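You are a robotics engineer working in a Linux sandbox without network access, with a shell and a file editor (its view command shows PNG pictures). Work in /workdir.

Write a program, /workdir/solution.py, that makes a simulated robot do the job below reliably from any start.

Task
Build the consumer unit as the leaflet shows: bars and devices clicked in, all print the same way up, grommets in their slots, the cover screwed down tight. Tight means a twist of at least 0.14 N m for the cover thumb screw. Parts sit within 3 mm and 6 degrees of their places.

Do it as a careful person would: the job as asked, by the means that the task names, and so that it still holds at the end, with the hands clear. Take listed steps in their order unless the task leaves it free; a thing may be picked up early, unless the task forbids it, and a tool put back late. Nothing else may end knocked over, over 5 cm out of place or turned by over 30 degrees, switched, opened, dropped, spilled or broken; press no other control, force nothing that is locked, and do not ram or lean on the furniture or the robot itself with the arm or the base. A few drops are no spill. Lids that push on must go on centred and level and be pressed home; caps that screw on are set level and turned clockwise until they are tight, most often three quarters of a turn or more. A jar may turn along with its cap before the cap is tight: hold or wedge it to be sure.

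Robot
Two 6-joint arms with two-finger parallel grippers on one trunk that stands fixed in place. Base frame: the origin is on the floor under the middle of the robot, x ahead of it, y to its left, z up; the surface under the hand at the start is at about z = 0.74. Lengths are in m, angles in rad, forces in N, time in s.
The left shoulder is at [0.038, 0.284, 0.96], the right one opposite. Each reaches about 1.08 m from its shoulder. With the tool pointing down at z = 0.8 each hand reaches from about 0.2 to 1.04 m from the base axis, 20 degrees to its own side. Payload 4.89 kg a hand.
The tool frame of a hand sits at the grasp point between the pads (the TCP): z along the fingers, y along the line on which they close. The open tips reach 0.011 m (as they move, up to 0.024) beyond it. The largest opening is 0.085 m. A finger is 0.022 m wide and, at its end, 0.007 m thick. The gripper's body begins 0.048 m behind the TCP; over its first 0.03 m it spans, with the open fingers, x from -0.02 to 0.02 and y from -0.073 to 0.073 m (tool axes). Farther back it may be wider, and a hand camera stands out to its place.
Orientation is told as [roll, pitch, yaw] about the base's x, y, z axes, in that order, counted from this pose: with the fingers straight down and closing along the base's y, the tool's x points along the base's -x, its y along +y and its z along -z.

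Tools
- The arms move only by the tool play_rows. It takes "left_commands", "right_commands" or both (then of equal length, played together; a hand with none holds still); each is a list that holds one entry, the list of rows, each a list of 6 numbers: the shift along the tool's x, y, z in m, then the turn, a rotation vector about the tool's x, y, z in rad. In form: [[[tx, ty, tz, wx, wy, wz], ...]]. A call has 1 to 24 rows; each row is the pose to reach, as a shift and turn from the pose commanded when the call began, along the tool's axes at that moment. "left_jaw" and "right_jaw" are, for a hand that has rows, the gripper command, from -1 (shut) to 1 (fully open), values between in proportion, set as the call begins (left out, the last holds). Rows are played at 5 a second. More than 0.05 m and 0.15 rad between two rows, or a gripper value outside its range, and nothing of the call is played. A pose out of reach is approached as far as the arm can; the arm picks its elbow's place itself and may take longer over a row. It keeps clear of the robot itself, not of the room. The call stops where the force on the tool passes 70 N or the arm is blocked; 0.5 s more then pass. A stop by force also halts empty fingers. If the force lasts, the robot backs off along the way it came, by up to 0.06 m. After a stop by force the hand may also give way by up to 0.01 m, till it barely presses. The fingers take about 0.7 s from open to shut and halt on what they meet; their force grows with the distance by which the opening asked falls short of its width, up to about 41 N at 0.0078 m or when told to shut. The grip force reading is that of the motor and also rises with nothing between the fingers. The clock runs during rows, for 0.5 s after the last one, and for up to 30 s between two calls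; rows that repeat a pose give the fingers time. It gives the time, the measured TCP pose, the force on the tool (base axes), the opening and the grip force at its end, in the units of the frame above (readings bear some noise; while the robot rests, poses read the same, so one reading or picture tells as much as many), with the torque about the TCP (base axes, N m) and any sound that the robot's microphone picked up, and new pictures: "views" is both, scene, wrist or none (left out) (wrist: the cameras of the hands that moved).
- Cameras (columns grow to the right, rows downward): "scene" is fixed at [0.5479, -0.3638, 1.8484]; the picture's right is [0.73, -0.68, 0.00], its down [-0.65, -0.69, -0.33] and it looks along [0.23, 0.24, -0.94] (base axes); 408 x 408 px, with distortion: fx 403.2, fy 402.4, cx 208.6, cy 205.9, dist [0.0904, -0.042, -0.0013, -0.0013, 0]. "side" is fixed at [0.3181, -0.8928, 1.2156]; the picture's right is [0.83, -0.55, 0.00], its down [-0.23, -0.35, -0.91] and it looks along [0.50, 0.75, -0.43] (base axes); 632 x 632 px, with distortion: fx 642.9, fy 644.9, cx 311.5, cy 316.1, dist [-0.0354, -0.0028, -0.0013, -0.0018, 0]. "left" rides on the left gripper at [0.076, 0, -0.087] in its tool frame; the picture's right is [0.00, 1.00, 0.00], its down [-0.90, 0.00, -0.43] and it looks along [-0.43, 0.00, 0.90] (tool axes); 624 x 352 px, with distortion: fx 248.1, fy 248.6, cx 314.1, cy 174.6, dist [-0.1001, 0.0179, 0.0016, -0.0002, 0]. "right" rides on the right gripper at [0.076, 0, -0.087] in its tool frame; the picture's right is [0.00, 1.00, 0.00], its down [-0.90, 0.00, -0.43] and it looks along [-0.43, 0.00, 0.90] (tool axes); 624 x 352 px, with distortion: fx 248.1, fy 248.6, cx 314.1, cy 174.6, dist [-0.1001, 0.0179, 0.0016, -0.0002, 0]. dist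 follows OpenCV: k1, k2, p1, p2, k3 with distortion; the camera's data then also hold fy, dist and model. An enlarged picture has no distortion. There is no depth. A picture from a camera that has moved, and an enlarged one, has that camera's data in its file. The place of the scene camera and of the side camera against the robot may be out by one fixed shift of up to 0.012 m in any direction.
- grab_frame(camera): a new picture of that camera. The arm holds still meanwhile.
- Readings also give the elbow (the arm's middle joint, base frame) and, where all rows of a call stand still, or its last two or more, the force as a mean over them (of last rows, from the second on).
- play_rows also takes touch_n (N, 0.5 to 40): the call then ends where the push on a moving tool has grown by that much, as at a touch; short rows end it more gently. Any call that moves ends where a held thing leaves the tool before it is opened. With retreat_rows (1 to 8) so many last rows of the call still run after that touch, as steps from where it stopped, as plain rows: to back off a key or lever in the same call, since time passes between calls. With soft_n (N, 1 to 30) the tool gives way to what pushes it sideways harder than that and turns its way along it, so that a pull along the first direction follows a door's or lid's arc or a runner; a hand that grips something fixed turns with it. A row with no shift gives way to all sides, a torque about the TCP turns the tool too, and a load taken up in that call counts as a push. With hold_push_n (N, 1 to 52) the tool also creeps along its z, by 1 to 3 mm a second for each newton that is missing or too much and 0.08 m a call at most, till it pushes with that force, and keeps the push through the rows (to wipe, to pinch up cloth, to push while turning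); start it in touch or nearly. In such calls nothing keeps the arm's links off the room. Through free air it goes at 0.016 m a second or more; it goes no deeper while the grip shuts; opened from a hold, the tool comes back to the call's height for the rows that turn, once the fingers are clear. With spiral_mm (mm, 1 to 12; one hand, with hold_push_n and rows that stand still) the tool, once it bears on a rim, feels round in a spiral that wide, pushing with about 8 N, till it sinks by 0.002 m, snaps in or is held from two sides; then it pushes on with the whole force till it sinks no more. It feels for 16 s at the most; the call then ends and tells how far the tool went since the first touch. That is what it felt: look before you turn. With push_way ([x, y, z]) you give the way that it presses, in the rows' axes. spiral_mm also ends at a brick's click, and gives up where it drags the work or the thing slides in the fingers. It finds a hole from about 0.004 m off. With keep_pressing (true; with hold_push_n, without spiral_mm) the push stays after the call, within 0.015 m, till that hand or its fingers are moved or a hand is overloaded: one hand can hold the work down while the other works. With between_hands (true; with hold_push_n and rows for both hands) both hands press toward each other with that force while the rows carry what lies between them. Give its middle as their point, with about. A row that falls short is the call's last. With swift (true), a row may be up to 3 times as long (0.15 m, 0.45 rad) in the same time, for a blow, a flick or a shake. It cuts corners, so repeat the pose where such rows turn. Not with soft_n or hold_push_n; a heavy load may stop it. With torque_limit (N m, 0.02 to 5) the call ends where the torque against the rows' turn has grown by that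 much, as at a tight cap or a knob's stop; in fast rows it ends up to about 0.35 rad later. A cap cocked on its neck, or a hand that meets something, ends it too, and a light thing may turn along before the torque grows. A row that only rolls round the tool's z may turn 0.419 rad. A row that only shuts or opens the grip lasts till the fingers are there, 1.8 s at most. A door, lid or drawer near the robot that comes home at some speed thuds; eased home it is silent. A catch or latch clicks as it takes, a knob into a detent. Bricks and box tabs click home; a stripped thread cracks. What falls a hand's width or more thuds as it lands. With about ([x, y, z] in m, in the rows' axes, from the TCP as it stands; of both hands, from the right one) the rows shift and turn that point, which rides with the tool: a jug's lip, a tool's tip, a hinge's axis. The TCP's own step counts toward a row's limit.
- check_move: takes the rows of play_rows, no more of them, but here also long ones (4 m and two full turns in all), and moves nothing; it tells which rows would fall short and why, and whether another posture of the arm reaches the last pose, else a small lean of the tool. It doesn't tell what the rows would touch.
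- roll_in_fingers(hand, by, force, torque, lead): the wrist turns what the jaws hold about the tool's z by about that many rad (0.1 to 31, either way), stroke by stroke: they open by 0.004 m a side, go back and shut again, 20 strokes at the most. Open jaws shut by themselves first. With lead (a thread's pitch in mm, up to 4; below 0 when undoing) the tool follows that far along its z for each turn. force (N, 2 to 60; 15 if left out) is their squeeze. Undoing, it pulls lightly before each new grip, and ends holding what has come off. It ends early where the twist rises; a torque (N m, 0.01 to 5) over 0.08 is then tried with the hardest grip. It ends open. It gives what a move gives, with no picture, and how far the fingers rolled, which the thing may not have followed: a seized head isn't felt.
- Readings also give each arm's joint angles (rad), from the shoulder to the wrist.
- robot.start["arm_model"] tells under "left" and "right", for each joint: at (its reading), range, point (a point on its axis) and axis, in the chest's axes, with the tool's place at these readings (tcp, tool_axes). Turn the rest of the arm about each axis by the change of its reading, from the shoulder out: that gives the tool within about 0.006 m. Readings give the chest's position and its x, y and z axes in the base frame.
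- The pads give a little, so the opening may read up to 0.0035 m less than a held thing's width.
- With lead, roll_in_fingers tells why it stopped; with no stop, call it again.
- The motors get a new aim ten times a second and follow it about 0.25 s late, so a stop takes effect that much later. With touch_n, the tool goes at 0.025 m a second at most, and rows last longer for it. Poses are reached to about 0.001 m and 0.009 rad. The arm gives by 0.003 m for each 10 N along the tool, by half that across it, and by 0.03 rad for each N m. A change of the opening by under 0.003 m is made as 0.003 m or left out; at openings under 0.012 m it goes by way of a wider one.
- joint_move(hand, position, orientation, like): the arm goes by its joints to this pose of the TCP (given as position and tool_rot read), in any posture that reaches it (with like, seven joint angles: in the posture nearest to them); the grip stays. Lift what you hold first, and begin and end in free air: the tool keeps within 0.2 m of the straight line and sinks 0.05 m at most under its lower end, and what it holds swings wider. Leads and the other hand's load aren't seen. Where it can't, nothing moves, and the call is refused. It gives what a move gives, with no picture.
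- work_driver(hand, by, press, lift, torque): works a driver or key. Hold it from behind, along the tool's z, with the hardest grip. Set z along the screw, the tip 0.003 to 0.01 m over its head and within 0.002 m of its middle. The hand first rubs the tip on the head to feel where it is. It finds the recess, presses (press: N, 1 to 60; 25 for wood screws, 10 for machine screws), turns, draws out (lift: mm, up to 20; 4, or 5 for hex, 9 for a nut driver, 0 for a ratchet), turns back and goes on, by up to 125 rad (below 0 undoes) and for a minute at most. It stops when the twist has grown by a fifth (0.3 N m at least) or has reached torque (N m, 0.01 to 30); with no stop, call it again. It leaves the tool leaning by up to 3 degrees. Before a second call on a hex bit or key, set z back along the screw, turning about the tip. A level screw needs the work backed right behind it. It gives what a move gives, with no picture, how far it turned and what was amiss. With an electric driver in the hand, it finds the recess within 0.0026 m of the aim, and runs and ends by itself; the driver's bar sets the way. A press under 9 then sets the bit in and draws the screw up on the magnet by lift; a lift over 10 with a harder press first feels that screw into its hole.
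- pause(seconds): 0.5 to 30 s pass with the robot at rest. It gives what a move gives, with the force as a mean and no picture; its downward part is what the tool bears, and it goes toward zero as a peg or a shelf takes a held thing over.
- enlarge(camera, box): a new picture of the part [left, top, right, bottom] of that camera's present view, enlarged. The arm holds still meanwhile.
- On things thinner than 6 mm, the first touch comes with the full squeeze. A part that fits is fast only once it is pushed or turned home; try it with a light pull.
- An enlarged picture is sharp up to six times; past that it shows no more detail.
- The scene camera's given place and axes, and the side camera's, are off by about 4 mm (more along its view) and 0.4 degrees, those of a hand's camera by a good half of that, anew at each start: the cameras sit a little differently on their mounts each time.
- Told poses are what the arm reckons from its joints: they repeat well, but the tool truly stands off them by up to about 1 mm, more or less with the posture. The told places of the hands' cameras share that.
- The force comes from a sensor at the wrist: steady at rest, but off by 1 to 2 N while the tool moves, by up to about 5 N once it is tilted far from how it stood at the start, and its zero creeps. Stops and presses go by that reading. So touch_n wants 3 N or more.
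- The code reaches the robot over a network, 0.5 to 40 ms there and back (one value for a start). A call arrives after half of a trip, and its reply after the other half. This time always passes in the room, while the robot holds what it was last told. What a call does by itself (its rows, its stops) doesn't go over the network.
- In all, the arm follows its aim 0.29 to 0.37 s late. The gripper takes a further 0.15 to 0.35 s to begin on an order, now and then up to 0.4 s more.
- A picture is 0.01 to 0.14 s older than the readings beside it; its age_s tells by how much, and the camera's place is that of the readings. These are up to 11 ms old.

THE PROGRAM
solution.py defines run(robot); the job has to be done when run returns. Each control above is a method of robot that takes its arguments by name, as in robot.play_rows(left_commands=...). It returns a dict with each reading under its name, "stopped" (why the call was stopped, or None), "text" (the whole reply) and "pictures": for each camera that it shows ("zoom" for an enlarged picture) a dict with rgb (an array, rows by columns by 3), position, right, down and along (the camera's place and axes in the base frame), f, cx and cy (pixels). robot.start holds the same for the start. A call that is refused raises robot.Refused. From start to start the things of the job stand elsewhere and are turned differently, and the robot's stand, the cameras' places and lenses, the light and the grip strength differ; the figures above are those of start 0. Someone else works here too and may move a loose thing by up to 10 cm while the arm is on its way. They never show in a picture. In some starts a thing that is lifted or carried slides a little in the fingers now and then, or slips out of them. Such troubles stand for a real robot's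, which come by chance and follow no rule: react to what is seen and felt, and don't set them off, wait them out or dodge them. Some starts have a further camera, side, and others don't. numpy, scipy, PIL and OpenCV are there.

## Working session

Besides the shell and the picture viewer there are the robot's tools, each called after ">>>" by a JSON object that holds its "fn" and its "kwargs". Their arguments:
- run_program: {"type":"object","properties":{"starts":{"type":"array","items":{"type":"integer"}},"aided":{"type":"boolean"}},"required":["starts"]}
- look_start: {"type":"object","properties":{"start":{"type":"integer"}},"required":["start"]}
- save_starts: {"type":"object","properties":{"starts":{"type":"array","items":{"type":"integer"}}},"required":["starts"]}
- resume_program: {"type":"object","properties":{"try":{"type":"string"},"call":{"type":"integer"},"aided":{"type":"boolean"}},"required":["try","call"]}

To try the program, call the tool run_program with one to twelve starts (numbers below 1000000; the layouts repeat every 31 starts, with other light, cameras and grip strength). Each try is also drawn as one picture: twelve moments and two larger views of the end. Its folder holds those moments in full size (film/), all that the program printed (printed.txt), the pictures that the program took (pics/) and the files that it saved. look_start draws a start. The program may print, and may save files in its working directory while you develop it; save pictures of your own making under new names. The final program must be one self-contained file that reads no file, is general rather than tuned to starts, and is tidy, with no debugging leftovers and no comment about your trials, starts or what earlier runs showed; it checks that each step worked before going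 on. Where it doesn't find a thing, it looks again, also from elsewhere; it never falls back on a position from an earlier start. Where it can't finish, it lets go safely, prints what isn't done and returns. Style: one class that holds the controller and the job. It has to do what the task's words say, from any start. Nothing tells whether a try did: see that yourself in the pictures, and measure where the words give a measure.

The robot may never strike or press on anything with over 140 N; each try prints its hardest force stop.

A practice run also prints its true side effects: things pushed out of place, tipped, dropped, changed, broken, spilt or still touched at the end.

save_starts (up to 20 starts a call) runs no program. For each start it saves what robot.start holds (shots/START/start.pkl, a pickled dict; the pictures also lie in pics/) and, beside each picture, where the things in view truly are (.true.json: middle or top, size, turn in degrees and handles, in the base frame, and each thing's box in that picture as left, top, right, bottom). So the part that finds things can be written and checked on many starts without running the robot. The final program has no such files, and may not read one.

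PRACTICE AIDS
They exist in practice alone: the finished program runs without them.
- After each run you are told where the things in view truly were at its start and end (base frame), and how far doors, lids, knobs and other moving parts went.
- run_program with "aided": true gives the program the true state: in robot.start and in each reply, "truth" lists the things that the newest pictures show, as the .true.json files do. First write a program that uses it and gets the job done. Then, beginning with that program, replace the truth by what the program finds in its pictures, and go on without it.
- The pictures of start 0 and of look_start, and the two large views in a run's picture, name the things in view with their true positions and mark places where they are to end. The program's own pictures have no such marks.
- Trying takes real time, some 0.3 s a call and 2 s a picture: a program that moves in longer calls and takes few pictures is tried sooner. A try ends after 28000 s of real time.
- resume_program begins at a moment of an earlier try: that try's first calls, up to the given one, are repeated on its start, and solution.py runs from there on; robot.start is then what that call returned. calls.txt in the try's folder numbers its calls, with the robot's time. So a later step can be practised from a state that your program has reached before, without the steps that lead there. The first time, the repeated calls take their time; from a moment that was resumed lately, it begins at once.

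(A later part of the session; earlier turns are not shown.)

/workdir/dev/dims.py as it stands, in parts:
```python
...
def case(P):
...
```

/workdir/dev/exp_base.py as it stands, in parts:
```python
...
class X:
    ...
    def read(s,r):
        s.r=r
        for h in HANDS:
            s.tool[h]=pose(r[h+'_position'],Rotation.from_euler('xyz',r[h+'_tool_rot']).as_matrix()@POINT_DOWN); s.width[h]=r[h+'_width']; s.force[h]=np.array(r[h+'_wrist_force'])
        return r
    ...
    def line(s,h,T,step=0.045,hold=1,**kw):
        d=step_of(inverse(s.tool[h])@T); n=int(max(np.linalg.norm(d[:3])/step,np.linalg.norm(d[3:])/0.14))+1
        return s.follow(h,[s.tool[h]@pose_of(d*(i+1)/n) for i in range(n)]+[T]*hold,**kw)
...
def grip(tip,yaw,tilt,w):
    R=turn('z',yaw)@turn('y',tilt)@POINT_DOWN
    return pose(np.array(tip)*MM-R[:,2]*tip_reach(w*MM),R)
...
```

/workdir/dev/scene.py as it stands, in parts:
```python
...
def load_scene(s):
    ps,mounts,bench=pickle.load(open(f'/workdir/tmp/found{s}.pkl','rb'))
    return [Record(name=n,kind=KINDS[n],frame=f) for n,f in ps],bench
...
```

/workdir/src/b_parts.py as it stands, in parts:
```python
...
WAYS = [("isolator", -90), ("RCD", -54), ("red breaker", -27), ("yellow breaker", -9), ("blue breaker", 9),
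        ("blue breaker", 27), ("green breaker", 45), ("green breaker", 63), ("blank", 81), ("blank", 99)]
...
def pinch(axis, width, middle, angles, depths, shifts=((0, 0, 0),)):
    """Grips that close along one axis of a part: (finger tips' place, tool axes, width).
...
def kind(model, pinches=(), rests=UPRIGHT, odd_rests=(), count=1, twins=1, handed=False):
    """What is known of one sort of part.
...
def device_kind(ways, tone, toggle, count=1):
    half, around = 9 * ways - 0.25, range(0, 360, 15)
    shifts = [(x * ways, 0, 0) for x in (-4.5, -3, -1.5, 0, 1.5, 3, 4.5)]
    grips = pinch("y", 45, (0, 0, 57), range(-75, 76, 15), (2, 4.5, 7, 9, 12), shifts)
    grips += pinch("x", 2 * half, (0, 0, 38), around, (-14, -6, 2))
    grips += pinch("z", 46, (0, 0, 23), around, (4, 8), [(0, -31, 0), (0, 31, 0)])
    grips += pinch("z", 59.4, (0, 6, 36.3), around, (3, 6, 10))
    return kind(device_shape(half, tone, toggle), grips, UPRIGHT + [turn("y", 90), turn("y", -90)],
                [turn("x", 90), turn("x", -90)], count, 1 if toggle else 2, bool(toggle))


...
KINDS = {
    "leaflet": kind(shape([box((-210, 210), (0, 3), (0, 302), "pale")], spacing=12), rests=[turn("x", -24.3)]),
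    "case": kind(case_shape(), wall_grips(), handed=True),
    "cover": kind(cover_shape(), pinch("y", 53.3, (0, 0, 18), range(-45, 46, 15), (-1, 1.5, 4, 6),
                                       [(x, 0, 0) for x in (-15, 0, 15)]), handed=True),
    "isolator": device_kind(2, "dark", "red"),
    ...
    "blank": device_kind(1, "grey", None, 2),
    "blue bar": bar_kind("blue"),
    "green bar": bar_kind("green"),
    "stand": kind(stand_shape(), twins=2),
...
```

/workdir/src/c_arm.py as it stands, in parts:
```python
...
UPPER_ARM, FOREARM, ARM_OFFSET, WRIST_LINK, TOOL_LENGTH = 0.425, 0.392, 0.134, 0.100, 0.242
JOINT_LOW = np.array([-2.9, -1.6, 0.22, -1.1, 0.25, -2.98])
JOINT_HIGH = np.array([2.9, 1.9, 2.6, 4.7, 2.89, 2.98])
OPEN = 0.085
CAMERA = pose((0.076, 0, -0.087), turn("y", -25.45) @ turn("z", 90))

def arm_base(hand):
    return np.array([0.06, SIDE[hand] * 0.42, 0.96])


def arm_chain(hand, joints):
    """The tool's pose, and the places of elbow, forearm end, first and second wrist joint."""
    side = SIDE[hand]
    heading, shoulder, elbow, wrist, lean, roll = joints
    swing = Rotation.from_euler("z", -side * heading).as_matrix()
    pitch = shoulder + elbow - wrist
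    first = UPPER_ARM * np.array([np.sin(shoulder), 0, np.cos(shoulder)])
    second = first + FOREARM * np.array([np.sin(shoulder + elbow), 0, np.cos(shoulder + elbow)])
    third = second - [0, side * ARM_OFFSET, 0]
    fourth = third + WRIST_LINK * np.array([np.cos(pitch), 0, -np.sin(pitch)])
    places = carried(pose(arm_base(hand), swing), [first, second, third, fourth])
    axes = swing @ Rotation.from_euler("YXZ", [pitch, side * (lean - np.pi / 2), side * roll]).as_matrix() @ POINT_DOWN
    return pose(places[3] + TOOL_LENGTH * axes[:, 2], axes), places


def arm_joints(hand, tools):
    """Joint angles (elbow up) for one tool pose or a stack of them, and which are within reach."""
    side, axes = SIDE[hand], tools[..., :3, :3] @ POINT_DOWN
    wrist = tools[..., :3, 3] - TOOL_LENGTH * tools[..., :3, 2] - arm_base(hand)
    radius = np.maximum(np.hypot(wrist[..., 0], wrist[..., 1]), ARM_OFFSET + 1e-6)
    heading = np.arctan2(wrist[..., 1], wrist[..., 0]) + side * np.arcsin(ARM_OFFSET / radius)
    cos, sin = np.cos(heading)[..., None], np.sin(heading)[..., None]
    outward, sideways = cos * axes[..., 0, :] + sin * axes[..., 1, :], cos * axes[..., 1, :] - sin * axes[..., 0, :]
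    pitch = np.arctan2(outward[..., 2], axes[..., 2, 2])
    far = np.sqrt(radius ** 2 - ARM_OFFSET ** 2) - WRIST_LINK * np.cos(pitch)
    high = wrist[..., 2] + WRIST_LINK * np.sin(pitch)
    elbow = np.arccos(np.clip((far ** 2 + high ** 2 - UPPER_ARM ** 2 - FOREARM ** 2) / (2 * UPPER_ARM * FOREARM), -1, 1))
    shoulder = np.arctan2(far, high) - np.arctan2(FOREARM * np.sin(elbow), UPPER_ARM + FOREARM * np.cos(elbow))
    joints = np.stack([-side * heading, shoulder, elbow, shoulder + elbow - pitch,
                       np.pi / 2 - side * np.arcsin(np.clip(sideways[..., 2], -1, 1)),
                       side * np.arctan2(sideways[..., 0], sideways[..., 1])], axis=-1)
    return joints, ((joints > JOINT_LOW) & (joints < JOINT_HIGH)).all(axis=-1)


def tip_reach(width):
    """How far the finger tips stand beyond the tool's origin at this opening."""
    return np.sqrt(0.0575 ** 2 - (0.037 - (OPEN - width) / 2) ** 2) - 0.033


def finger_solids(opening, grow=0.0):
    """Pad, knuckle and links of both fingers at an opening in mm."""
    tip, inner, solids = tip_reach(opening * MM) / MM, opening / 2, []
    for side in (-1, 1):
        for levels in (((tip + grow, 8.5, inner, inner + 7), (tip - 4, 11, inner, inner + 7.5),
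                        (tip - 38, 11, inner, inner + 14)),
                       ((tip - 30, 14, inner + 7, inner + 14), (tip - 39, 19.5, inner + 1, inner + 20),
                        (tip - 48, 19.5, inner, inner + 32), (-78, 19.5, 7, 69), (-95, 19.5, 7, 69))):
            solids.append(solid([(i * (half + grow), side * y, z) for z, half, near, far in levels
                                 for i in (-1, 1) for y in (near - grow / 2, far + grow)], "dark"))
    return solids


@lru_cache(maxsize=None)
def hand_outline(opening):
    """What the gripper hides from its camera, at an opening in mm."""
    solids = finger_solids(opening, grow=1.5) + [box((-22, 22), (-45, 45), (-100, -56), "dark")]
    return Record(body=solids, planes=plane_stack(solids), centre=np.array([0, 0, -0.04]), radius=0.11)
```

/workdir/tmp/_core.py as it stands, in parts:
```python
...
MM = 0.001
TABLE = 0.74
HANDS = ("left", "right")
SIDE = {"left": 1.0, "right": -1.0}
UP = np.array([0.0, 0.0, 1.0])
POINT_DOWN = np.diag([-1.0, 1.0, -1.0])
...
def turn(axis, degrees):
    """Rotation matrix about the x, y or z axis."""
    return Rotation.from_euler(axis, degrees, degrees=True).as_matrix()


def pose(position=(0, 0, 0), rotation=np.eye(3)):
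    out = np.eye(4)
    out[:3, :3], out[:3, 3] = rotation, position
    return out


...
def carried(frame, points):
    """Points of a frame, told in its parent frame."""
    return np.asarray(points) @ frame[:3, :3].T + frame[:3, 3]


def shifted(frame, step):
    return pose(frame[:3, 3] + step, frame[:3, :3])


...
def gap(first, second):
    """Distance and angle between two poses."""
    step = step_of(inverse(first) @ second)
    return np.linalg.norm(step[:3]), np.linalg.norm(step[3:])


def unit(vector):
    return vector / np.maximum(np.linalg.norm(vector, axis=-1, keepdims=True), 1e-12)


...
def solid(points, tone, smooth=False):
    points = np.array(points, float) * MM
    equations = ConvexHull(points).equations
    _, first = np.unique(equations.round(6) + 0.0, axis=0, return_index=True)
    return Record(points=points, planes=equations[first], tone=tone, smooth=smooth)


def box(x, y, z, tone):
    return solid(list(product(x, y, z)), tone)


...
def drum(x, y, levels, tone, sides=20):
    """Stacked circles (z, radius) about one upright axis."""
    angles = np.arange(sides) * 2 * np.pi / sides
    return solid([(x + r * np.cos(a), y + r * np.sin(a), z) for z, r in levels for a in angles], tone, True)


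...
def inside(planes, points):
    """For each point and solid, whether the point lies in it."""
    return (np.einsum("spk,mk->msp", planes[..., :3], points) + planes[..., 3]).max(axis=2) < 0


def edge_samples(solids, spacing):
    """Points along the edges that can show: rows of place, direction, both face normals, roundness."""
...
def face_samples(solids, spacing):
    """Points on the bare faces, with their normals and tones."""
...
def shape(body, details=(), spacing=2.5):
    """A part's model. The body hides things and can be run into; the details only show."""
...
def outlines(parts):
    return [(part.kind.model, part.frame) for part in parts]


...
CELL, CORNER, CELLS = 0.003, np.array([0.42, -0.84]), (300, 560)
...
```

View /workdir/tmp/a.png

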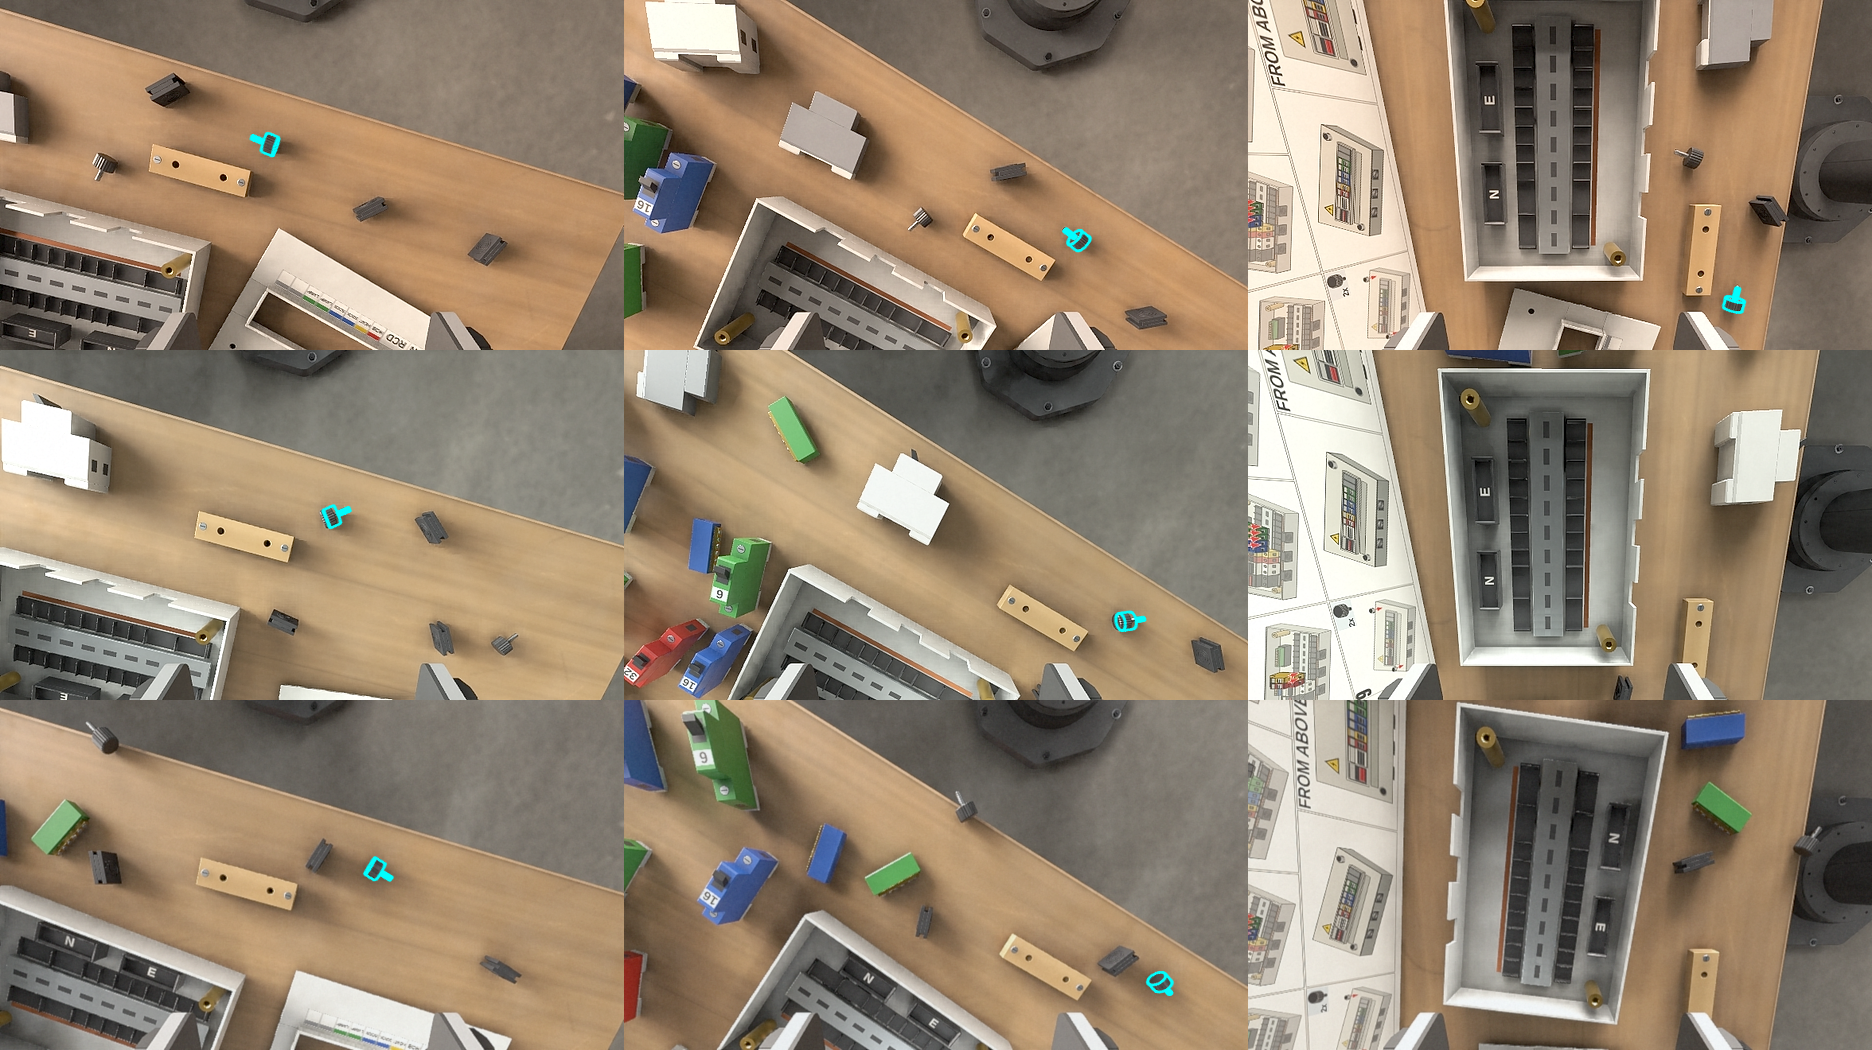

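```bash
cd /workdir && ls -la tmp/found*.pkl | head -3; cat dev/all_find.sh; (bash dev/all_find.sh > tmp/all_find.log 2>&1 &) ; python3 - <<'EOF'
import pickle
d=pickle.load(open('/workdir/shots/0/start.pkl','rb'))
print([k for k in d]); m=d['arm_model']['right']
print(m if not isinstance(m,dict) else {k:(v if k!='joints' else [j['range'] for j in v]) for k,v in m.items()})
EOF
```

```text
-rw-r--r-- 1 agent agent 172120 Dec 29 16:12 tmp/found0.pkl
-rw-r--r-- 1 agent agent 172120 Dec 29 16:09 tmp/found1.pkl
-rw-r--r-- 1 agent agent 172120 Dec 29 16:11 tmp/found13.pkl
(python3 dev/t_find.py 0 1 2 3 4 5 > tmp/o1 2>&1 &  python3 dev/t_find.py 6 7 8 9 13 14 > tmp/o2 2>&1; wait); cat tmp/o1 tmp/o2 | cut -c1-200 | sed 's/\[array.*//'
['stopped', 'text', 'time_s', 'left_position', 'left_tool_rot', 'left_wrist_force', 'left_torque', 'left_width', 'left_finger_force', 'left_joint angles', 'left_elbow', 'right_position', 'right_tool_rot', 'right_wrist_force', 'right_torque', 'right_width', 'right_finger_force', 'right_joint angles', 'right_elbow', 'chest position', 'chest axes', 'pictures', 'arm_model']
{'at': [-0.26215, 0.04381, 0.0, 1.6729, 1.71548, 1.57062, -0.26267], 'range': [[-2.96706, 2.96706], [-1.65806, 1.95477], [0.0, 0.0], [0.03491, 2.86234], [-1.15192, 4.76475], [-2.96706, 2.96706], [-3.05433, 3.05433]], 'point': [[0.06, -0.42, 0.0], [0.0958, -0.2867, 0.0], [0.0958, -0.2867, 0.0], [0.0798, -0.4181, 0.4246], [0.4544, -0.5186, 0.3676], [0.4873, -0.3959, 0.3676], [0.5838, -0.4218, 0.2675]], 'axis': [[0.0, 0.0, 1.0], [0.2591, 0.9658, 0.0], [0.0, 0.0, 0.0], [0.2591, 0.9658, 0.0], [-0.2591, -0.9658, 0.0], [-0.9658, 0.2591, 0.0011], [-0.001, 0.0005, -1.0]], 'slides': [False, False, False, False, False, False, False], 'tcp': [0.5836, -0.4217, 0.1255], 'tool_axes': [[-1.0, -0.0005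, 0.001], [-0.0005, 1.0, 0.0005], [-0.001, 0.0005, -1.0]]}
```

```bash
cd /workdir && python3 - <<'EOF'
import re
p='src/c_arm.py'; s=open(p).read()
s=s.replace("JOINT_LOW = np.array([-2.9, -1.6, 0.22, -1.1, 0.25, -2.98])","JOINT_LOW = np.array([-2.9, -1.6, 0.22, 0.7, 0.4, -2.93])")
s=s.replace("JOINT_HIGH = np.array([2.9, 1.9, 2.6, 4.7, 2.89, 2.98])","JOINT_HIGH = np.array([2.9, 1.9, 2.6, 4.6, 2.74, 2.93])")
s=s.replace("OPEN = 0.085\n","OPEN, PLAY = 0.085, 0.009\n")
a=s.index('def arm_chain'); b=s.index('def arm_joints')
s=s[:a]+'''def arm_chain(hand, joints):
    """For a stack of joint angles: the tool's poses, and four places along the forearm and the wrist."""
    side = SIDE[hand]
    heading, shoulder, elbow, wrist, lean, roll = joints.T
    swing = Rotation.from_euler("z", -side * heading[:, None]).as_matrix()
    pitch = shoulder + elbow - wrist
    upper, fore, link = (np.stack([np.sin(angle), 0 * angle, np.cos(angle)], axis=1)
                         for angle in (shoulder, shoulder + elbow, pitch + np.pi / 2))
    steps = [UPPER_ARM * upper + 0.7 * FOREARM * fore, 0.3 * FOREARM * fore,
             np.zeros_like(fore) - [0, side * ARM_OFFSET, 0], WRIST_LINK * link]
    places = np.stack(steps, axis=1).cumsum(axis=1) @ swing.transpose(0, 2, 1) + arm_base(hand)
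    angles = np.stack([pitch, side * (lean - np.pi / 2), side * roll], axis=1)
    tools = np.tile(np.eye(4), (len(joints), 1, 1))
    tools[:, :3, :3] = swing @ Rotation.from_euler("YXZ", angles).as_matrix() @ POINT_DOWN
    tools[:, :3, 3] = places[:, 3] + TOOL_LENGTH * tools[:, :3, 2]
    return tools, places


'''+s[b:]
s=s.replace("(tip + grow, 8.5, inner, inner + 7), (tip - 4, 11, inner, inner + 7.5),\n                        (tip - 38","(tip + grow, 11, inner, inner + 7), (tip - 38")
s+='''

@lru_cache(maxsize=None)
def hand_skin(width, grow=0.0):
    """Points on the finger pads and on the rest of the hand, as it opens and shuts on a width in mm."""
    closed, opened = finger_solids(width, grow), finger_solids(min(width + PLAY / MM, OPEN / MM), grow)
    camera = solid(carried(CAMERA, np.array(list(product((-14, 14), (-14, 14), (-26, 0)))) * MM) / MM, "dark")
    rest = opened[1::2] + [camera, box((-20, 20), (-26, 26), (-100, -48), "dark"),
                           box((-54, 75), (-14, 14), (-125, -85), "dark"), drum(0, 0, [(-200, 42), (-96, 38)], "dark", 12)]
    pads = [s.points for s in closed[::2]] + [edge_samples([s], 4 * MM)[:, :3] for s in closed[::2] + opened[::2]]
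    return np.vstack(pads), np.vstack([s.points for s in rest] + [edge_samples(rest, 14 * MM)[:, :3],
                                                                   face_samples(rest, 18 * MM).points])
'''
open(p,'w').write(s)
p='src/b_parts.py'; s=open(p).read()
s=s.replace("shifts = [(x * ways, 0, 0) for x in (-4.5, -3, -1.5, 0, 1.5, 3, 4.5)]","shifts = [(x, 0, 0) for x in (-9, -6, -4.5, -3, 0, 3, 4.5, 6, 9)]")
s=s.replace('pinch("y", 45, (0, 0, 57), range(-75, 76, 15), (2, 4.5, 7, 9, 12), shifts)','pinch("y", 45, (0, 0, 57), range(-75, 76, 15), (0, 2, 5, 7.5, 10), shifts)')
s=s.replace('''kind(shape([box((-210, 210), (0, 3), (0, 302), "pale")], spacing=12), rests=[turn("x", -24.3)]),''','''kind(shape([box((-210, 210), (0, 3), (z, z + 75.5), "pale") for z in np.arange(4) * 75.5], spacing=12),
                    rests=[turn("x", -24.3)]),''')
open(p,'w').write(s)
EOF
cat > src/f_planning.py <<'EOF'
# ---------------------------------------------------------------- planning

MARGINS = (1, 3, 7, 13)
CROWDING = np.array([np.inf, 3.0, 0.7, 0.0])
LIFT = 0.095
EXTRA_MOVE = 4.0
HUB = np.array([0.7, 0.0])
PAD = np.array(list(product(range(-10, 11, 2), [0], range(-29, 0, 2)))) * MM
JOINT_BALL = 0.066 * unit(np.array([(x, y, z) for x, y, z in product(range(-2, 3), range(-2, 3), (-2, -1, 0)) if x or y or z]))


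def terrain(things):
    """The height of the things over the table in cells of a millimetre, once for each of the margins."""
    heights, maps = np.full(3 * np.array(CELLS[::-1]), TABLE, np.float32), []
    solids = [carried(frame, s.points) for model, frame in things for s in model.body]
    for points in sorted(solids, key=lambda points: points[:, 2].max()):
        cells = np.rint((points[:, :2] - CORNER) / MM).astype(np.int32)
        cv2.fillConvexPoly(heights, cv2.convexHull(cells), float(points[:, 2].max()))
    for margin, more in zip(MARGINS, np.diff(MARGINS, prepend=0)):
        heights = cv2.dilate(heights, cv2.getStructuringElement(cv2.MORPH_ELLIPSE, (2 * more + 1,) * 2))
        maps.append(heights + margin * MM)
    return np.dstack(maps)


def under(grid, cell, points):
    """The values of a map of the table under these points."""
    cells = np.rint((points[..., :2] - CORNER) / cell).astype(int).clip(0, np.array(grid.shape[1::-1]) - 1)
    return grid[cells[..., 1], cells[..., 0]]


def margins_kept(land, points):
    """For each set of points, how many of the margins it keeps from the terrain."""
    return (points[..., 2:] > under(land, MM, points)).all(axis=1).sum(axis=1)


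def spread(frames, points):
    """The same points in each of a stack of frames."""
    return points @ frames[:, :3, :3].transpose(0, 2, 1) + frames[:, None, :3, 3]


def clearance(hand, joints, width, land):
    """How many margins the finger pads keep in each posture; the rest of the hand and the arm need one more."""
    tools, places = arm_chain(hand, joints)
    pads, rest = hand_skin(round(width / MM))
    bulk = np.hstack([spread(tools, rest), (places[:, :, None] + JOINT_BALL).reshape(len(joints), -1, 3)])
    return np.minimum(margins_kept(land, spread(tools, pads)), margins_kept(land, bulk) - 1).clip(0)


@lru_cache(maxsize=None)
def grip_table(name):
    """The grips that hold a kind of part: tool poses on it, widths, how weak each is, and how far off its middle."""
    model, rows = KINDS[name].model, []
    for tip, axes, width in KINDS[name].pinches:
        tool = pose(tip - axes[:, 2] * tip_reach(width), axes)
        sides = [carried(pose(tip, axes), PAD + [0, side * (width / 2 - 0.7 * MM), 0]) for side in (-1, 1)]
        touch = inside(model.planes, sides[0]).any(axis=1) & inside(model.planes, sides[1]).any(axis=1)
        if touch.sum() >= 8 and not inside(model.planes, carried(tool, np.vstack(hand_skin(round(width / MM) + 4, 2)))).any():
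            middle = carried(pose(tip, axes), PAD[touch].mean(axis=0))
            rows.append((tool, width, (30 / touch.sum()) ** 1.5, np.linalg.norm(middle[:2])))
    return Record(**dict(zip(("tools", "widths", "weakness", "skew"), map(np.array, zip(*rows)))))


def posture_costs(hand, tools, widths, land, shunned):
    """The cost of each tool pose: infinite if it is out of reach, cannot be lifted or runs into the terrain."""
    joints, reached = arm_joints(hand, tools)
    reached &= arm_joints(hand, tools + (pose(LIFT * UP) - np.eye(4)))[1]
    lean = np.arccos(-tools[:, 2, 2].clip(-1, 1)) / np.radians(45)
    costs = np.where(reached, lean ** 2 * np.where(tools[:, 2, 0] < 0, 1.6, 1.0) + 0.3 / joints[:, 2].clip(0.1), np.inf)
    for tool in shunned:
        costs += 6 * ((tools[:, :3, :3] * tool[:3, :3]).sum(axis=(1, 2)) > 2.9) \
            * (np.linalg.norm(tools[:, :3, 3] - tool[:3, 3], axis=1) < 0.03)
    for width in np.unique(widths[reached]) if land is not None else ():
        chosen = reached & (widths == width)
        costs[chosen] += CROWDING[clearance(hand, joints[chosen], width, land)]
    return costs


def grip_costs(part, frames, land=None, wanted=True):
    """For each frame of the part, hand and grip: the cost, and which twin of the frame gives it."""
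    grips, turned = grip_table(part.name), np.array(frames)[:, None] @ part.kind.twins
    upward = np.einsum("ftk,gkj->ftgj", turned[..., 2, :3], grips.tools[:, :3, 1:3])
    f, t, g = np.nonzero((np.abs(upward[..., 0]) < 0.25) & (upward[..., 1] < -0.2) & wanted)
    costs = np.full((len(HANDS),) + upward.shape[:3], np.inf)
    for index, hand in enumerate(HANDS):
        costs[index, f, t, g] = posture_costs(hand, turned[f, t] @ grips.tools[g], grips.widths[g], land, part.shunned)
    return costs.min(axis=2).swapaxes(0, 1), costs.argmin(axis=2).swapaxes(0, 1)


def table_stops(kind, land, bench):
    """Poses on free spots of the table in which a part may be set down between two moves."""
    free = (land[::3, ::3, 0] < TABLE + 2 * MM) & (bench > 0)
    room = CELL * cv2.distanceTransform(free.astype(np.uint8), cv2.DIST_L2, 3)
    places = CORNER + CELL * np.dstack(np.meshgrid(*map(np.arange, CELLS)))
    near = np.min([np.linalg.norm(places - arm_base(hand)[:2], axis=2) for hand in HANDS], axis=0) < 0.89
    worth = np.minimum(room, kind.model.radius + 0.04) - 0.15 * np.linalg.norm(places - HUB, axis=2)
    worth[~near | (room < 0.02)] = -np.inf
    frames = []
    for _ in range(16):
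        spot = places.reshape(-1, 2)[worth.argmax()]
        worth[np.linalg.norm(places - spot, axis=2) < 0.06] = -np.inf
        frames += [pose((*spot, 0), turn("z", yaw)) @ shifted(rest, -carried(rest, kind.model.centre) * [1, 1, 0])
                   for rest in kind.rests for yaw in range(0, 360, 15)]
    frames = np.array(frames)
    return frames[under(room, CELL, spread(frames, kind.model.faces.points[::5])).min(axis=1) > 8 * MM]


def plan(part, goals, land, stops):
    """The first move of the cheapest way that brings a part to one of its goals (frame, cost), or None.

    A move keeps one grip. stops() gives the poses in which the part may be set down and taken anew.
    """
    grips = grip_table(part.name)
    (start,), (start_twins,) = grip_costs(part, [part.frame], land)
    start += grips.weakness

    def move(frame, costs, twins, rest, final):
        h, g = np.unravel_index((start + costs).argmin(), start.shape)
        return Record(part=part, hand=HANDS[h], grip=grips.tools[g], width=grips.widths[g], final=final, goal=frame,
                      start=part.frame @ part.kind.twins[start_twins[h, g]], twin=part.kind.twins[twins[h, g]],
                      cost=(start + costs).min() + rest)

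    ends, end_twins = grip_costs(part, [frame for frame, _ in goals], land)
    ends = 1.5 * ends + grips.weakness + (grips.skew / 0.008) ** 2 + np.array([cost for _, cost in goals])[:, None, None]
    best = min((move(frame, end, twins, 0, True) for (frame, _), end, twins in zip(goals, ends, end_twins)),
               key=lambda entry: entry.cost)
    end = ends.min(axis=0) + grips.weakness
    frames = stops() if start.min() + end.min() + EXTRA_MOVE < best.cost else ()
    if len(frames):
        bounds = grip_costs(part, frames)[0]
        onward = (bounds + end).min(axis=(1, 2))
        usable = np.isfinite(bounds).reshape(len(frames), -1).astype(np.float32)
        links = (usable @ usable[np.isfinite(onward)].T > 0).sum(axis=1)
        detour = np.where(links > 0, 36 - 3 * np.log(links + 1), np.inf)
        least = (bounds + start).min(axis=(1, 2)) + np.minimum(onward, detour) + EXTRA_MOVE
        for index in np.argsort(least)[:300]:
            if least[index] >= best.cost - 0.5:
                break
            (costs,), (twins,) = grip_costs(part, frames[index:index + 1], land, np.isfinite(np.minimum(start, end)).any(axis=0))
            rest = min((costs + end).min(), detour[index]) + EXTRA_MOVE
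            best = min(best, move(frames[index], costs, twins, rest, False), key=lambda entry: entry.cost)
    return best if best.cost < np.inf else None


def route(hand, start, end, width, load, land):
    """Tool poses, a row apart, that take the hand by its joints from one pose to another, clear of the terrain."""
    first, last = arm_joints(hand, start)[0], arm_joints(hand, end)[0]

    def postures(shares, arch):
        return first + np.outer(shares, last - first) - np.outer(arch * np.sin(np.pi * shares) ** 0.7, [0, 1, 0, 1, 0, 0])

    shares, ways = np.linspace(0, 0.9999, 80), []
    for arch in (0, 0.06, 0.12, 0.2, 0.3, 0.45):
        joints = postures(shares, arch)
        tools = arm_chain(hand, joints)[0]
        kept = np.minimum(clearance(hand, joints, width, land), margins_kept(land, spread(tools, load)) - 1)
        ways.append((CROWDING[kept.clip(0)].clip(0, 100).sum() + arch, arch, tools))
        if kept.min() == 3:
            break
    _, arch, tools = min(ways, key=lambda way: way[0])
    effort = np.cumsum([0] + [max(np.divide(gap(a, b), (0.045, 0.135))) + 1e-6 for a, b in zip(tools, tools[1:])])
    rows = np.interp(np.linspace(0, effort[-1], int(effort[-1]) + 2), effort, shares)
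    return list(arm_chain(hand, postures(rows[1:-1], arch))[0]) + [end] if len(rows) > 2 else [end]
EOF
cat > dev/t_plan.py <<'EOF'
import sys,time; sys.path.insert(0,'/workdir/dev')
from scene import *
SEATS=[("blue bar",(-50,60,22)),("green bar",(40,60,22))]+[("grommet",(x,-88.5,26)) for x in (-60,0,60)]+[(n,(x,0,6)) for n,x in WAYS]+[("cover",(0,0,46))]
def tilt(T): return int(round(np.degrees(np.arccos(np.clip(-T[2,2],-1,1)))*np.sign(T[2,0]+1e-9)))
if sys.argv[1]=='g':
    for n,K in KINDS.items():
        if len(K.pinches):
            t=time.time(); g=grip_table(n); print(n,len(K.pinches),len(g.tools),{round(w*1000,1):int((g.widths==w).sum()) for w in np.unique(g.widths)},g.weakness.min().round(2),round(time.time()-t,2))
    print([len(a) for a in hand_skin(45)])
else:
  for s in map(int,sys.argv[1:]):
    P,bench=load_scene(s); case=[p for p in P if p.name=='case'][0]; T0=time.time(); line=[]
    for p in P: p.shunned=[]; p.done=False
    for n,xyz in SEATS:
        seat=case.frame@pose(np.array(xyz)*MM); txt=''
        for k in range(5):
            ms=[]
            for p in P:
                if p.name==n and not p.done:
                    land=terrain(outlines([q for q in P if q is not p]))
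                    goals=[(seat,0)]+([(shifted(seat,13*MM*UP),5)] if n=='grommet' else [])
                    m=plan(p,goals,land,lambda:table_stops(p.kind,land,bench))
                    if m: ms.append(m)
            if not ms: txt+=' NONE'; [q for q in P if q.name==n and not q.done][0].done=True; break
            m=min(ms,key=lambda m:m.cost); end=m.goal@m.twin
            txt+=f" {m.hand[0]}{m.width*1000:.0f}[{tilt(m.start@m.grip)}>{tilt(end@m.grip)}]{m.cost:.0f}"+('s' if m.final and m.goal is not seat else '')
            m.part.frame=end
            if m.final: m.part.done=True; m.part.frame=seat; break
        line.append(n.replace(' breaker','')[:8]+txt)
    print(s,round(time.time()-T0),'|'.join(line),flush=True)
EOF
sleep 200; cat tmp/all_find.log; python3 dev/t_plan.py g
```

```text
case 308 228 {np.float64(3.0): 228} 0.17 2.11
cover 168 60 {np.float64(53.3): 60} 0.4 0.35
isolator 1470 436 {np.float64(35.5): 144, np.float64(45.0): 288, np.float64(46.0): 4} 0.08 2.17
RCD 1470 436 {np.float64(35.5): 144, np.float64(45.0): 288, np.float64(46.0): 4} 0.08 1.96
red breaker 1470 538 {np.float64(17.5): 144, np.float64(45.0): 380, np.float64(46.0): 12, np.float64(59.4): 2} 0.08 1.88
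yellow breaker 1470 538 {np.float64(17.5): 144, np.float64(45.0): 380, np.float64(46.0): 12, np.float64(59.4): 2} 0.08 1.96
blue breaker 1470 538 {np.float64(17.5): 144, np.float64(45.0): 380, np.float64(46.0): 12, np.float64(59.4): 2} 0.08 1.56
green breaker 1470 538 {np.float64(17.5): 144, np.float64(45.0): 380, np.float64(46.0): 12, np.float64(59.4): 2} 0.08 2.12
blank 1470 538 {np.float64(17.5): 144, np.float64(45.0): 380, np.float64(46.0): 12, np.float64(59.4): 2} 0.08 0.97
blue bar 1440 1414 {np.float64(14.0): 144, np.float64(24.6): 144, np.float64(56.0): 1126} 0.09 0.56
green bar 1440 1414 {np.float64(14.0): 144, np.float64(24.6): 144, np.float64(56.0): 1126} 0.09 0.56
grommet 1296 1096 {np.float64(12.4): 144, np.float64(32.0): 952} 0.12 0.51
screw 78 78 {np.float64(20.0): 78} 1.71 0.06
[316, 619]
```

```bash
cd /workdir && python3 - <<'EOF'
p='src/b_parts.py'; s=open(p).read()
s=s.replace('''around, (4, 8), [(0, -31, 0), (0, 31, 0)])
    grips += pinch("z", 59.4, (0, 6, 36.3), around, (3, 6, 10))
''','''around, (1, 5), [(0, -37, 0), (0, 37, 0)])
''')
open(p,'w').write(s)
EOF
sleep 100; cat tmp/all_find.log; cat tmp/o1 tmp/o2 | cut -c1-200; python3 dev/t_plan.py 0
```

```text
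0 time 51 min score (0.49, 'screw') 
1 time 46 min score (0.49, 'screw') 
2 time 46 min score (0.59, 'grommet') 
3 time 49 min score (0.44, 'screw') 
4 time 44 min score (0.65, 'screw') 
5 RCD BAD [0.8] [4.6 7. ] [0.8  0.8  0.27 0.16] [0.86 0.74 0.48 0.46 0.45 0.43] 5.6
5 time 50 min score (0.65, 'grommet') 
6 time 49 min score (0.65, 'isolator') 
7 time 40 min score (0.61, 'screw') 
8 time 46 min score (0.45, 'screw') 
9 time 45 min score (0.71, 'screw') 
13 screw BAD [0.73] [] [0.33 0.72 0.29 0.27 0.29 0.26 0.3  0.15 0.03] [0.64 0.63 0.55 0.55 0.49 0.47] 7.5
13 time 44 min score (0.68, 'grommet') 
14 time 53 min score (0.6, 'green breaker') 
0 time 51 min score (0.49, 'screw') [array([-0.7, -0. , -0.6, -2.1,  2.3,  1.6]), array([ 0.7, -0.6,  4.4, -1.4, -5. ,  1.8])]
1 time 46 min score (0.49, 'screw') [array([ 2. , -0.6, -2.1, -1.3,  2.9, -0.1]), array([ 0.8, -1.1, -2.2,  7.2, -1.4,  3.1])]
2 time 46 min score (0.59, 'grommet') [array([-1.2, -0. , -1.8, -2.9,  4.2, -2.3]), array([-0.4, -2.5, -1.6, -2.7,  0.9,  1.4])]
3 time 49 min score (0.44, 'screw') [array([-0.2,  1.1,  3. ,  1.1, -3.6,  1.8]), array([-0.9, -0.8, -0.1, -0. ,  6.6, -2.5])]
4 time 44 min score (0.65, 'screw') [array([ 1.1,  2. ,  0.8, -2.1, -3.3, -1.3]), array([ 2.5, -0.4, -2.6,  2. ,  1.9, -1.3])]
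5 RCD BAD [0.8] [4.6 7. ] [0.8  0.8  0.27 0.16] [0.86 0.74 0.48 0.46 0.45 0.43] 5.6
5 time 50 min score (0.65, 'grommet') [array([ 1.6,  1.4,  8. ,  1.5,  1.4, -0.8]), array([-1.1, -0.4, -2. ,  1.6,  0.7,  6.2])]
6 time 49 min score (0.65, 'isolator') [array([-0.1,  1. , -0. ,  5.7, -2. , -0.7]), array([-0.7, -0.3, -4. ,  1.9, -0.3, -1.5])]
7 time 40 min score (0.61, 'screw') [array([ 1.8, -0.7, -2.2, -0.1,  0.6, -3.1]), array([-0.8,  1.8, -0.2,  1.4,  0.2,  1. ])]
8 time 46 min score (0.45, 'screw') [array([ 1.6,  0.4, -2.2,  2. , -3.1, -0.7]), array([-0.3, -2.5,  3.2,  3.5, -0.8,  1.7])]
9 time 45 min score (0.71, 'screw') [array([ 1.1, -0.3, -4.4, -5.6,  2.7, -0.7]), array([-1.3,  1. , -1.9,  1.4, -0.4,  1.7])]
13 screw BAD [0.73] [] [0.33 0.72 0.29 0.27 0.29 0.26 0.3  0.15 0.03] [0.64 0.63 0.55 0.55 0.49 0.47] 7.5
13 time 44 min score (0.68, 'grommet') [array([-1. ,  0.4,  1.2, -0.6,  1.7, -1.9]), array([ 0.3,  1.9, -0.8,  4.1,  2.6,  0.3])]
14 time 53 min score (0.6, 'green breaker') [array([ 0.1, -2.4, -0.4,  0.5,  1.1, -3.3]), array([-0.6,  1.8, -0.8, -5.8,  3.5, -0.3])]
0 99 blue bar r56[-30>60]16 l56[15>15]4|green ba r56[0>0]23 r56[0>0]22 r56[0>0]22 r56[0>0]22 r56[0>0]22|grommet l12[0>0]2|grommet l12[0>0]2|grommet r12[0>0]2|isolator r46[15>15]10 r45[60>-30]5|RCD r45[-45>45]5|red r45[0>0]3|yellow r45[0>0]3|blue r45[0>0]3|blue r45[0>0]3|green r45[0>0]3|green r45[0>0]3|blank r45[60>-30]7|blank r45[-45>45]7|cover l53[0>0]3
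```

```bash
cd /workdir && python3 - <<'EOF'
p='src/f_planning.py'; s=open(p).read()
s=s.replace("MARGINS = (1, 3, 7, 13)\n","MARGINS = ((1, 1.2), (2, 2), (4, 3), (6, 5))\n")
s=s.replace('''    for margin, more in zip(MARGINS, np.diff(MARGINS, prepend=0)):
        heights = cv2.dilate(heights, cv2.getStructuringElement(cv2.MORPH_ELLIPSE, (2 * more + 1,) * 2))
        maps.append(heights + margin * MM)
''','''    for wider, above in MARGINS:
        heights = cv2.dilate(heights, cv2.getStructuringElement(cv2.MORPH_ELLIPSE, (2 * wider + 1,) * 2))
        maps.append(heights + above * MM)
''')
s=s.replace('''    lean = np.arccos(''','''    wrist = WRIST_LINK * np.sin(joints @ [0, 1, 1, -1, 0, 0]) - TOOL_LENGTH * tools[:, 2, 2] - 0.069
    tips = tip_reach(widths) * tools[:, 2, 2] - 0.0122 * np.abs(tools[:, 2, 0])
    reached &= tools[:, 2, 3] + np.min([wrist, tips, *HAND_CORNERS @ tools[:, 2, :3].T], axis=0) > TABLE
    lean = np.arccos(''')
s=s.replace("JOINT_BALL =","HAND_CORNERS = np.array([(91, 0, -81), (102, 0, -104), (-56, 0, -85)]) * MM\nJOINT_BALL =")
s=s.replace("kept = np.minimum(clearance(hand, joints, width, land), margins_kept(land, spread(tools, load)) - 1)","kept = np.minimum(clearance(hand, joints, width, land), margins_kept(land, spread(tools, load)) - 1)")
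s=s.replace("    shares, ways = np.linspace(0, 0.9999, 80), []\n","    shares, ways, land = np.linspace(0, 0.9999, 80), [], land + 8 * MM\n")
open(p,'w').write(s)
EOF
(python3 dev/t_plan.py 0 1 2 3 4 5 > tmp/o1 2>&1 &  python3 dev/t_plan.py 6 7 8 9 13 14 > tmp/o2 2>&1; wait); cat tmp/o1 tmp/o2
```

```text
0 25 blue bar r56[-30>60]12 l56[15>15]3|green ba r25[0>0]21 r56[-30>60]12 r56[15>15]3|grommet l12[0>0]2|grommet l12[0>0]2|grommet r12[0>0]2|isolator r46[0>0]9 r45[-45>45]4|RCD r45[60>-30]5|red r45[0>0]3|yellow r45[0>0]3|blue r45[0>0]3|blue r45[0>0]3|green r45[0>0]3|green r45[0>0]3|blank r45[60>-30]6|blank r45[-45>45]6|cover l53[0>0]3
1 18 blue bar r56[0>0]22 r56[-30>60]12 l56[15>15]3|green ba r56[-30>60]12 r56[15>15]3|grommet l12[0>0]2|grommet l12[0>0]2|grommet l12[0>0]2|isolator r46[-15>-15]10 r45[60>-30]4|RCD r45[-45>45]5|red r45[15>15]4|yellow r45[15>15]4|blue r45[15>15]4|blue r45[0>0]3|green r45[0>0]2|green r45[0>0]2|blank r45[60>-30]6|blank r45[60>-30]6|cover l53[0>0]3
2 14 blue bar r56[-30>60]12 l56[-15>-15]3|green ba r25[15>15]24 r56[-30>60]12 l56[-15>-15]3|grommet l12[0>0]2|grommet l12[0>0]2|grommet l12[0>0]2|isolator r45[45>-45]8 l36[0>0]1|RCD l46[0>0]15 l45[60>-30]8 l45[0>0]1|red r45[45>45]7|yellow r45[45>45]6|blue l45[15>15]4|blue r45[30>30]5|green r45[30>30]5|green r45[30>30]5|blank r45[-45>45]7|blank r45[60>-30]8|cover l53[0>0]6
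3 27 blue bar r56[-30>60]11 l56[0>0]2|green ba r56[0>0]22 r56[-30>60]12 l56[-15>-15]3|grommet l12[0>0]2|grommet l12[0>0]2|grommet l12[0>0]2|isolator r46[15>15]10 l45[60>-30]4|RCD r46[0>0]10 l45[60>-30]5|red r45[45>45]6|yellow l45[0>0]3|blue l45[0>0]3|blue r45[30>30]5|green l45[15>15]4|green r45[15>15]4|blank r45[15>15]4|blank r45[30>-60]9|cover l53[0>0]6
4 22 blue bar r56[-30>60]11 r56[0>0]2|green ba r56[-30>60]11 r56[0>0]2|grommet l12[60>60]8|grommet l12[0>0]10 l12[45>45]5|grommet l12[30>30]8|isolator r46[0>0]9 l45[-45>45]4|RCD r46[0>0]10 l45[60>-30]5|red r45[0>0]3|yellow r45[0>0]3|blue r45[15>15]4|blue r18[0>0]8 l45[0>0]3|green r45[15>15]4|green r45[15>15]4|blank l45[60>-30]6|blank l45[45>-45]7|cover l53[15>15]6
5 25 blue bar r25[0>0]22 r25[0>0]21 r25[0>0]21 r25[0>0]21 r25[0>0]21|green ba r56[0>0]21 l56[-30>60]12 l56[15>15]3|grommet l12[0>0]2|grommet l12[0>0]2|grommet l12[0>0]2|isolator r46[0>0]9 l45[60>-30]4|RCD r45[-45>45]6|red r45[30>30]7|yellow r45[30>30]5|blue l45[15>15]4|blue r45[30>30]4|green l45[15>15]4|green r45[15>15]4|blank r45[60>-30]6|blank r45[60>-30]6|cover l53[0>0]6
6 24 blue bar r56[-30>60]12 l56[-15>-15]3|green ba r25[15>15]23 r56[-30>60]12 l56[-15>-15]3|grommet l12[0>0]2|grommet l12[0>0]2|grommet l12[0>0]2|isolator r45[60>-30]8 l36[0>0]1|RCD l45[15>15]2|red r18[30>30]8 l45[0>0]3|yellow r45[45>45]7|blue r45[45>45]7|blue r45[45>45]6|green l45[15>15]4|green r18[30>30]9 l45[15>15]4|blank r45[60>-30]7|blank r45[-45>45]7|cover l53[0>0]6
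7 9 blue bar l56[-30>60]12 l56[15>15]3|green ba r56[-30>60]12 r56[15>15]3|grommet l12[0>0]2|grommet r12[0>0]2|grommet r12[0>0]2|isolator r46[0>0]9 r45[60>-30]4|RCD l45[60>-30]6|red r45[15>15]4|yellow r45[15>15]4|blue r45[0>0]3|blue r45[0>0]3|green r45[0>0]3|green r45[0>0]2|blank r45[60>-30]6|blank r45[60>-30]6|cover l53[15>15]7
8 14 blue bar r56[-30>60]14 l56[0>0]2|green ba r56[-30>60]12 l56[15>15]3|grommet l12[0>0]2|grommet l12[0>0]2|grommet l12[0>0]2|isolator r46[-15>-15]11 l45[-45>45]5|RCD l46[0>0]9 l45[60>-30]5|red r45[30>30]4|yellow r45[15>15]4|blue l45[15>15]4|blue r45[15>15]4|green l45[0>0]3|green r18[-15>-15]8 l45[0>0]3|blank r45[60>-30]6|blank r45[-45>45]6|cover l53[0>0]3
9 16 blue bar l56[-30>60]12 l56[15>15]3|green ba r25[0>0]22 r56[-30>60]12 r56[-15>-15]3|grommet l12[0>0]2|grommet r12[0>0]2|grommet l12[0>0]2|isolator r46[15>15]10 r45[60>-30]4|RCD r45[-45>45]5|red r45[0>0]3|yellow r45[0>0]3|blue r45[0>0]3|blue r45[0>0]2|green r45[0>0]3|green r45[0>0]3|blank r45[0>0]3|blank r46[0>0]11 r45[60>-30]6|cover l53[15>15]7
13 41 blue bar r25[-15>-15]24 r25[15>15]24 r25[15>15]24 r25[15>15]24 r25[15>15]24|green ba r25[0>0]23 l56[-30>60]11 l56[0>0]2|grommet r12[30>30]4|grommet l12[0>0]11 r12[45>45]6|grommet l32[-15>-15]11s|isolator l45[-45>45]5|RCD NONE|red r18[0>0]2|yellow r45[15>15]4|blue r45[15>15]4|blue r45[15>15]4|green l45[0>0]3|green r18[0>0]7 l45[0>0]3|blank r46[0>0]11 l45[60>-30]6|blank r46[0>0]11 l45[60>-30]6|cover l53[0>0]6
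14 16 blue bar l56[-30>60]12 l56[0>0]2|green ba r56[-30>60]12 l56[15>15]3|grommet l12[0>0]2|grommet l12[0>0]2|grommet l12[0>0]2|isolator r46[0>0]10 r45[-45>45]5|RCD r46[0>0]10 r45[60>-30]5|red r45[30>30]5|yellow r45[15>15]4|blue l45[15>15]4|blue r45[15>15]4|green r45[15>15]4|green r45[15>15]4|blank r45[60>-30]6|blank r45[-45>45]6|cover l53[0>0]3
```

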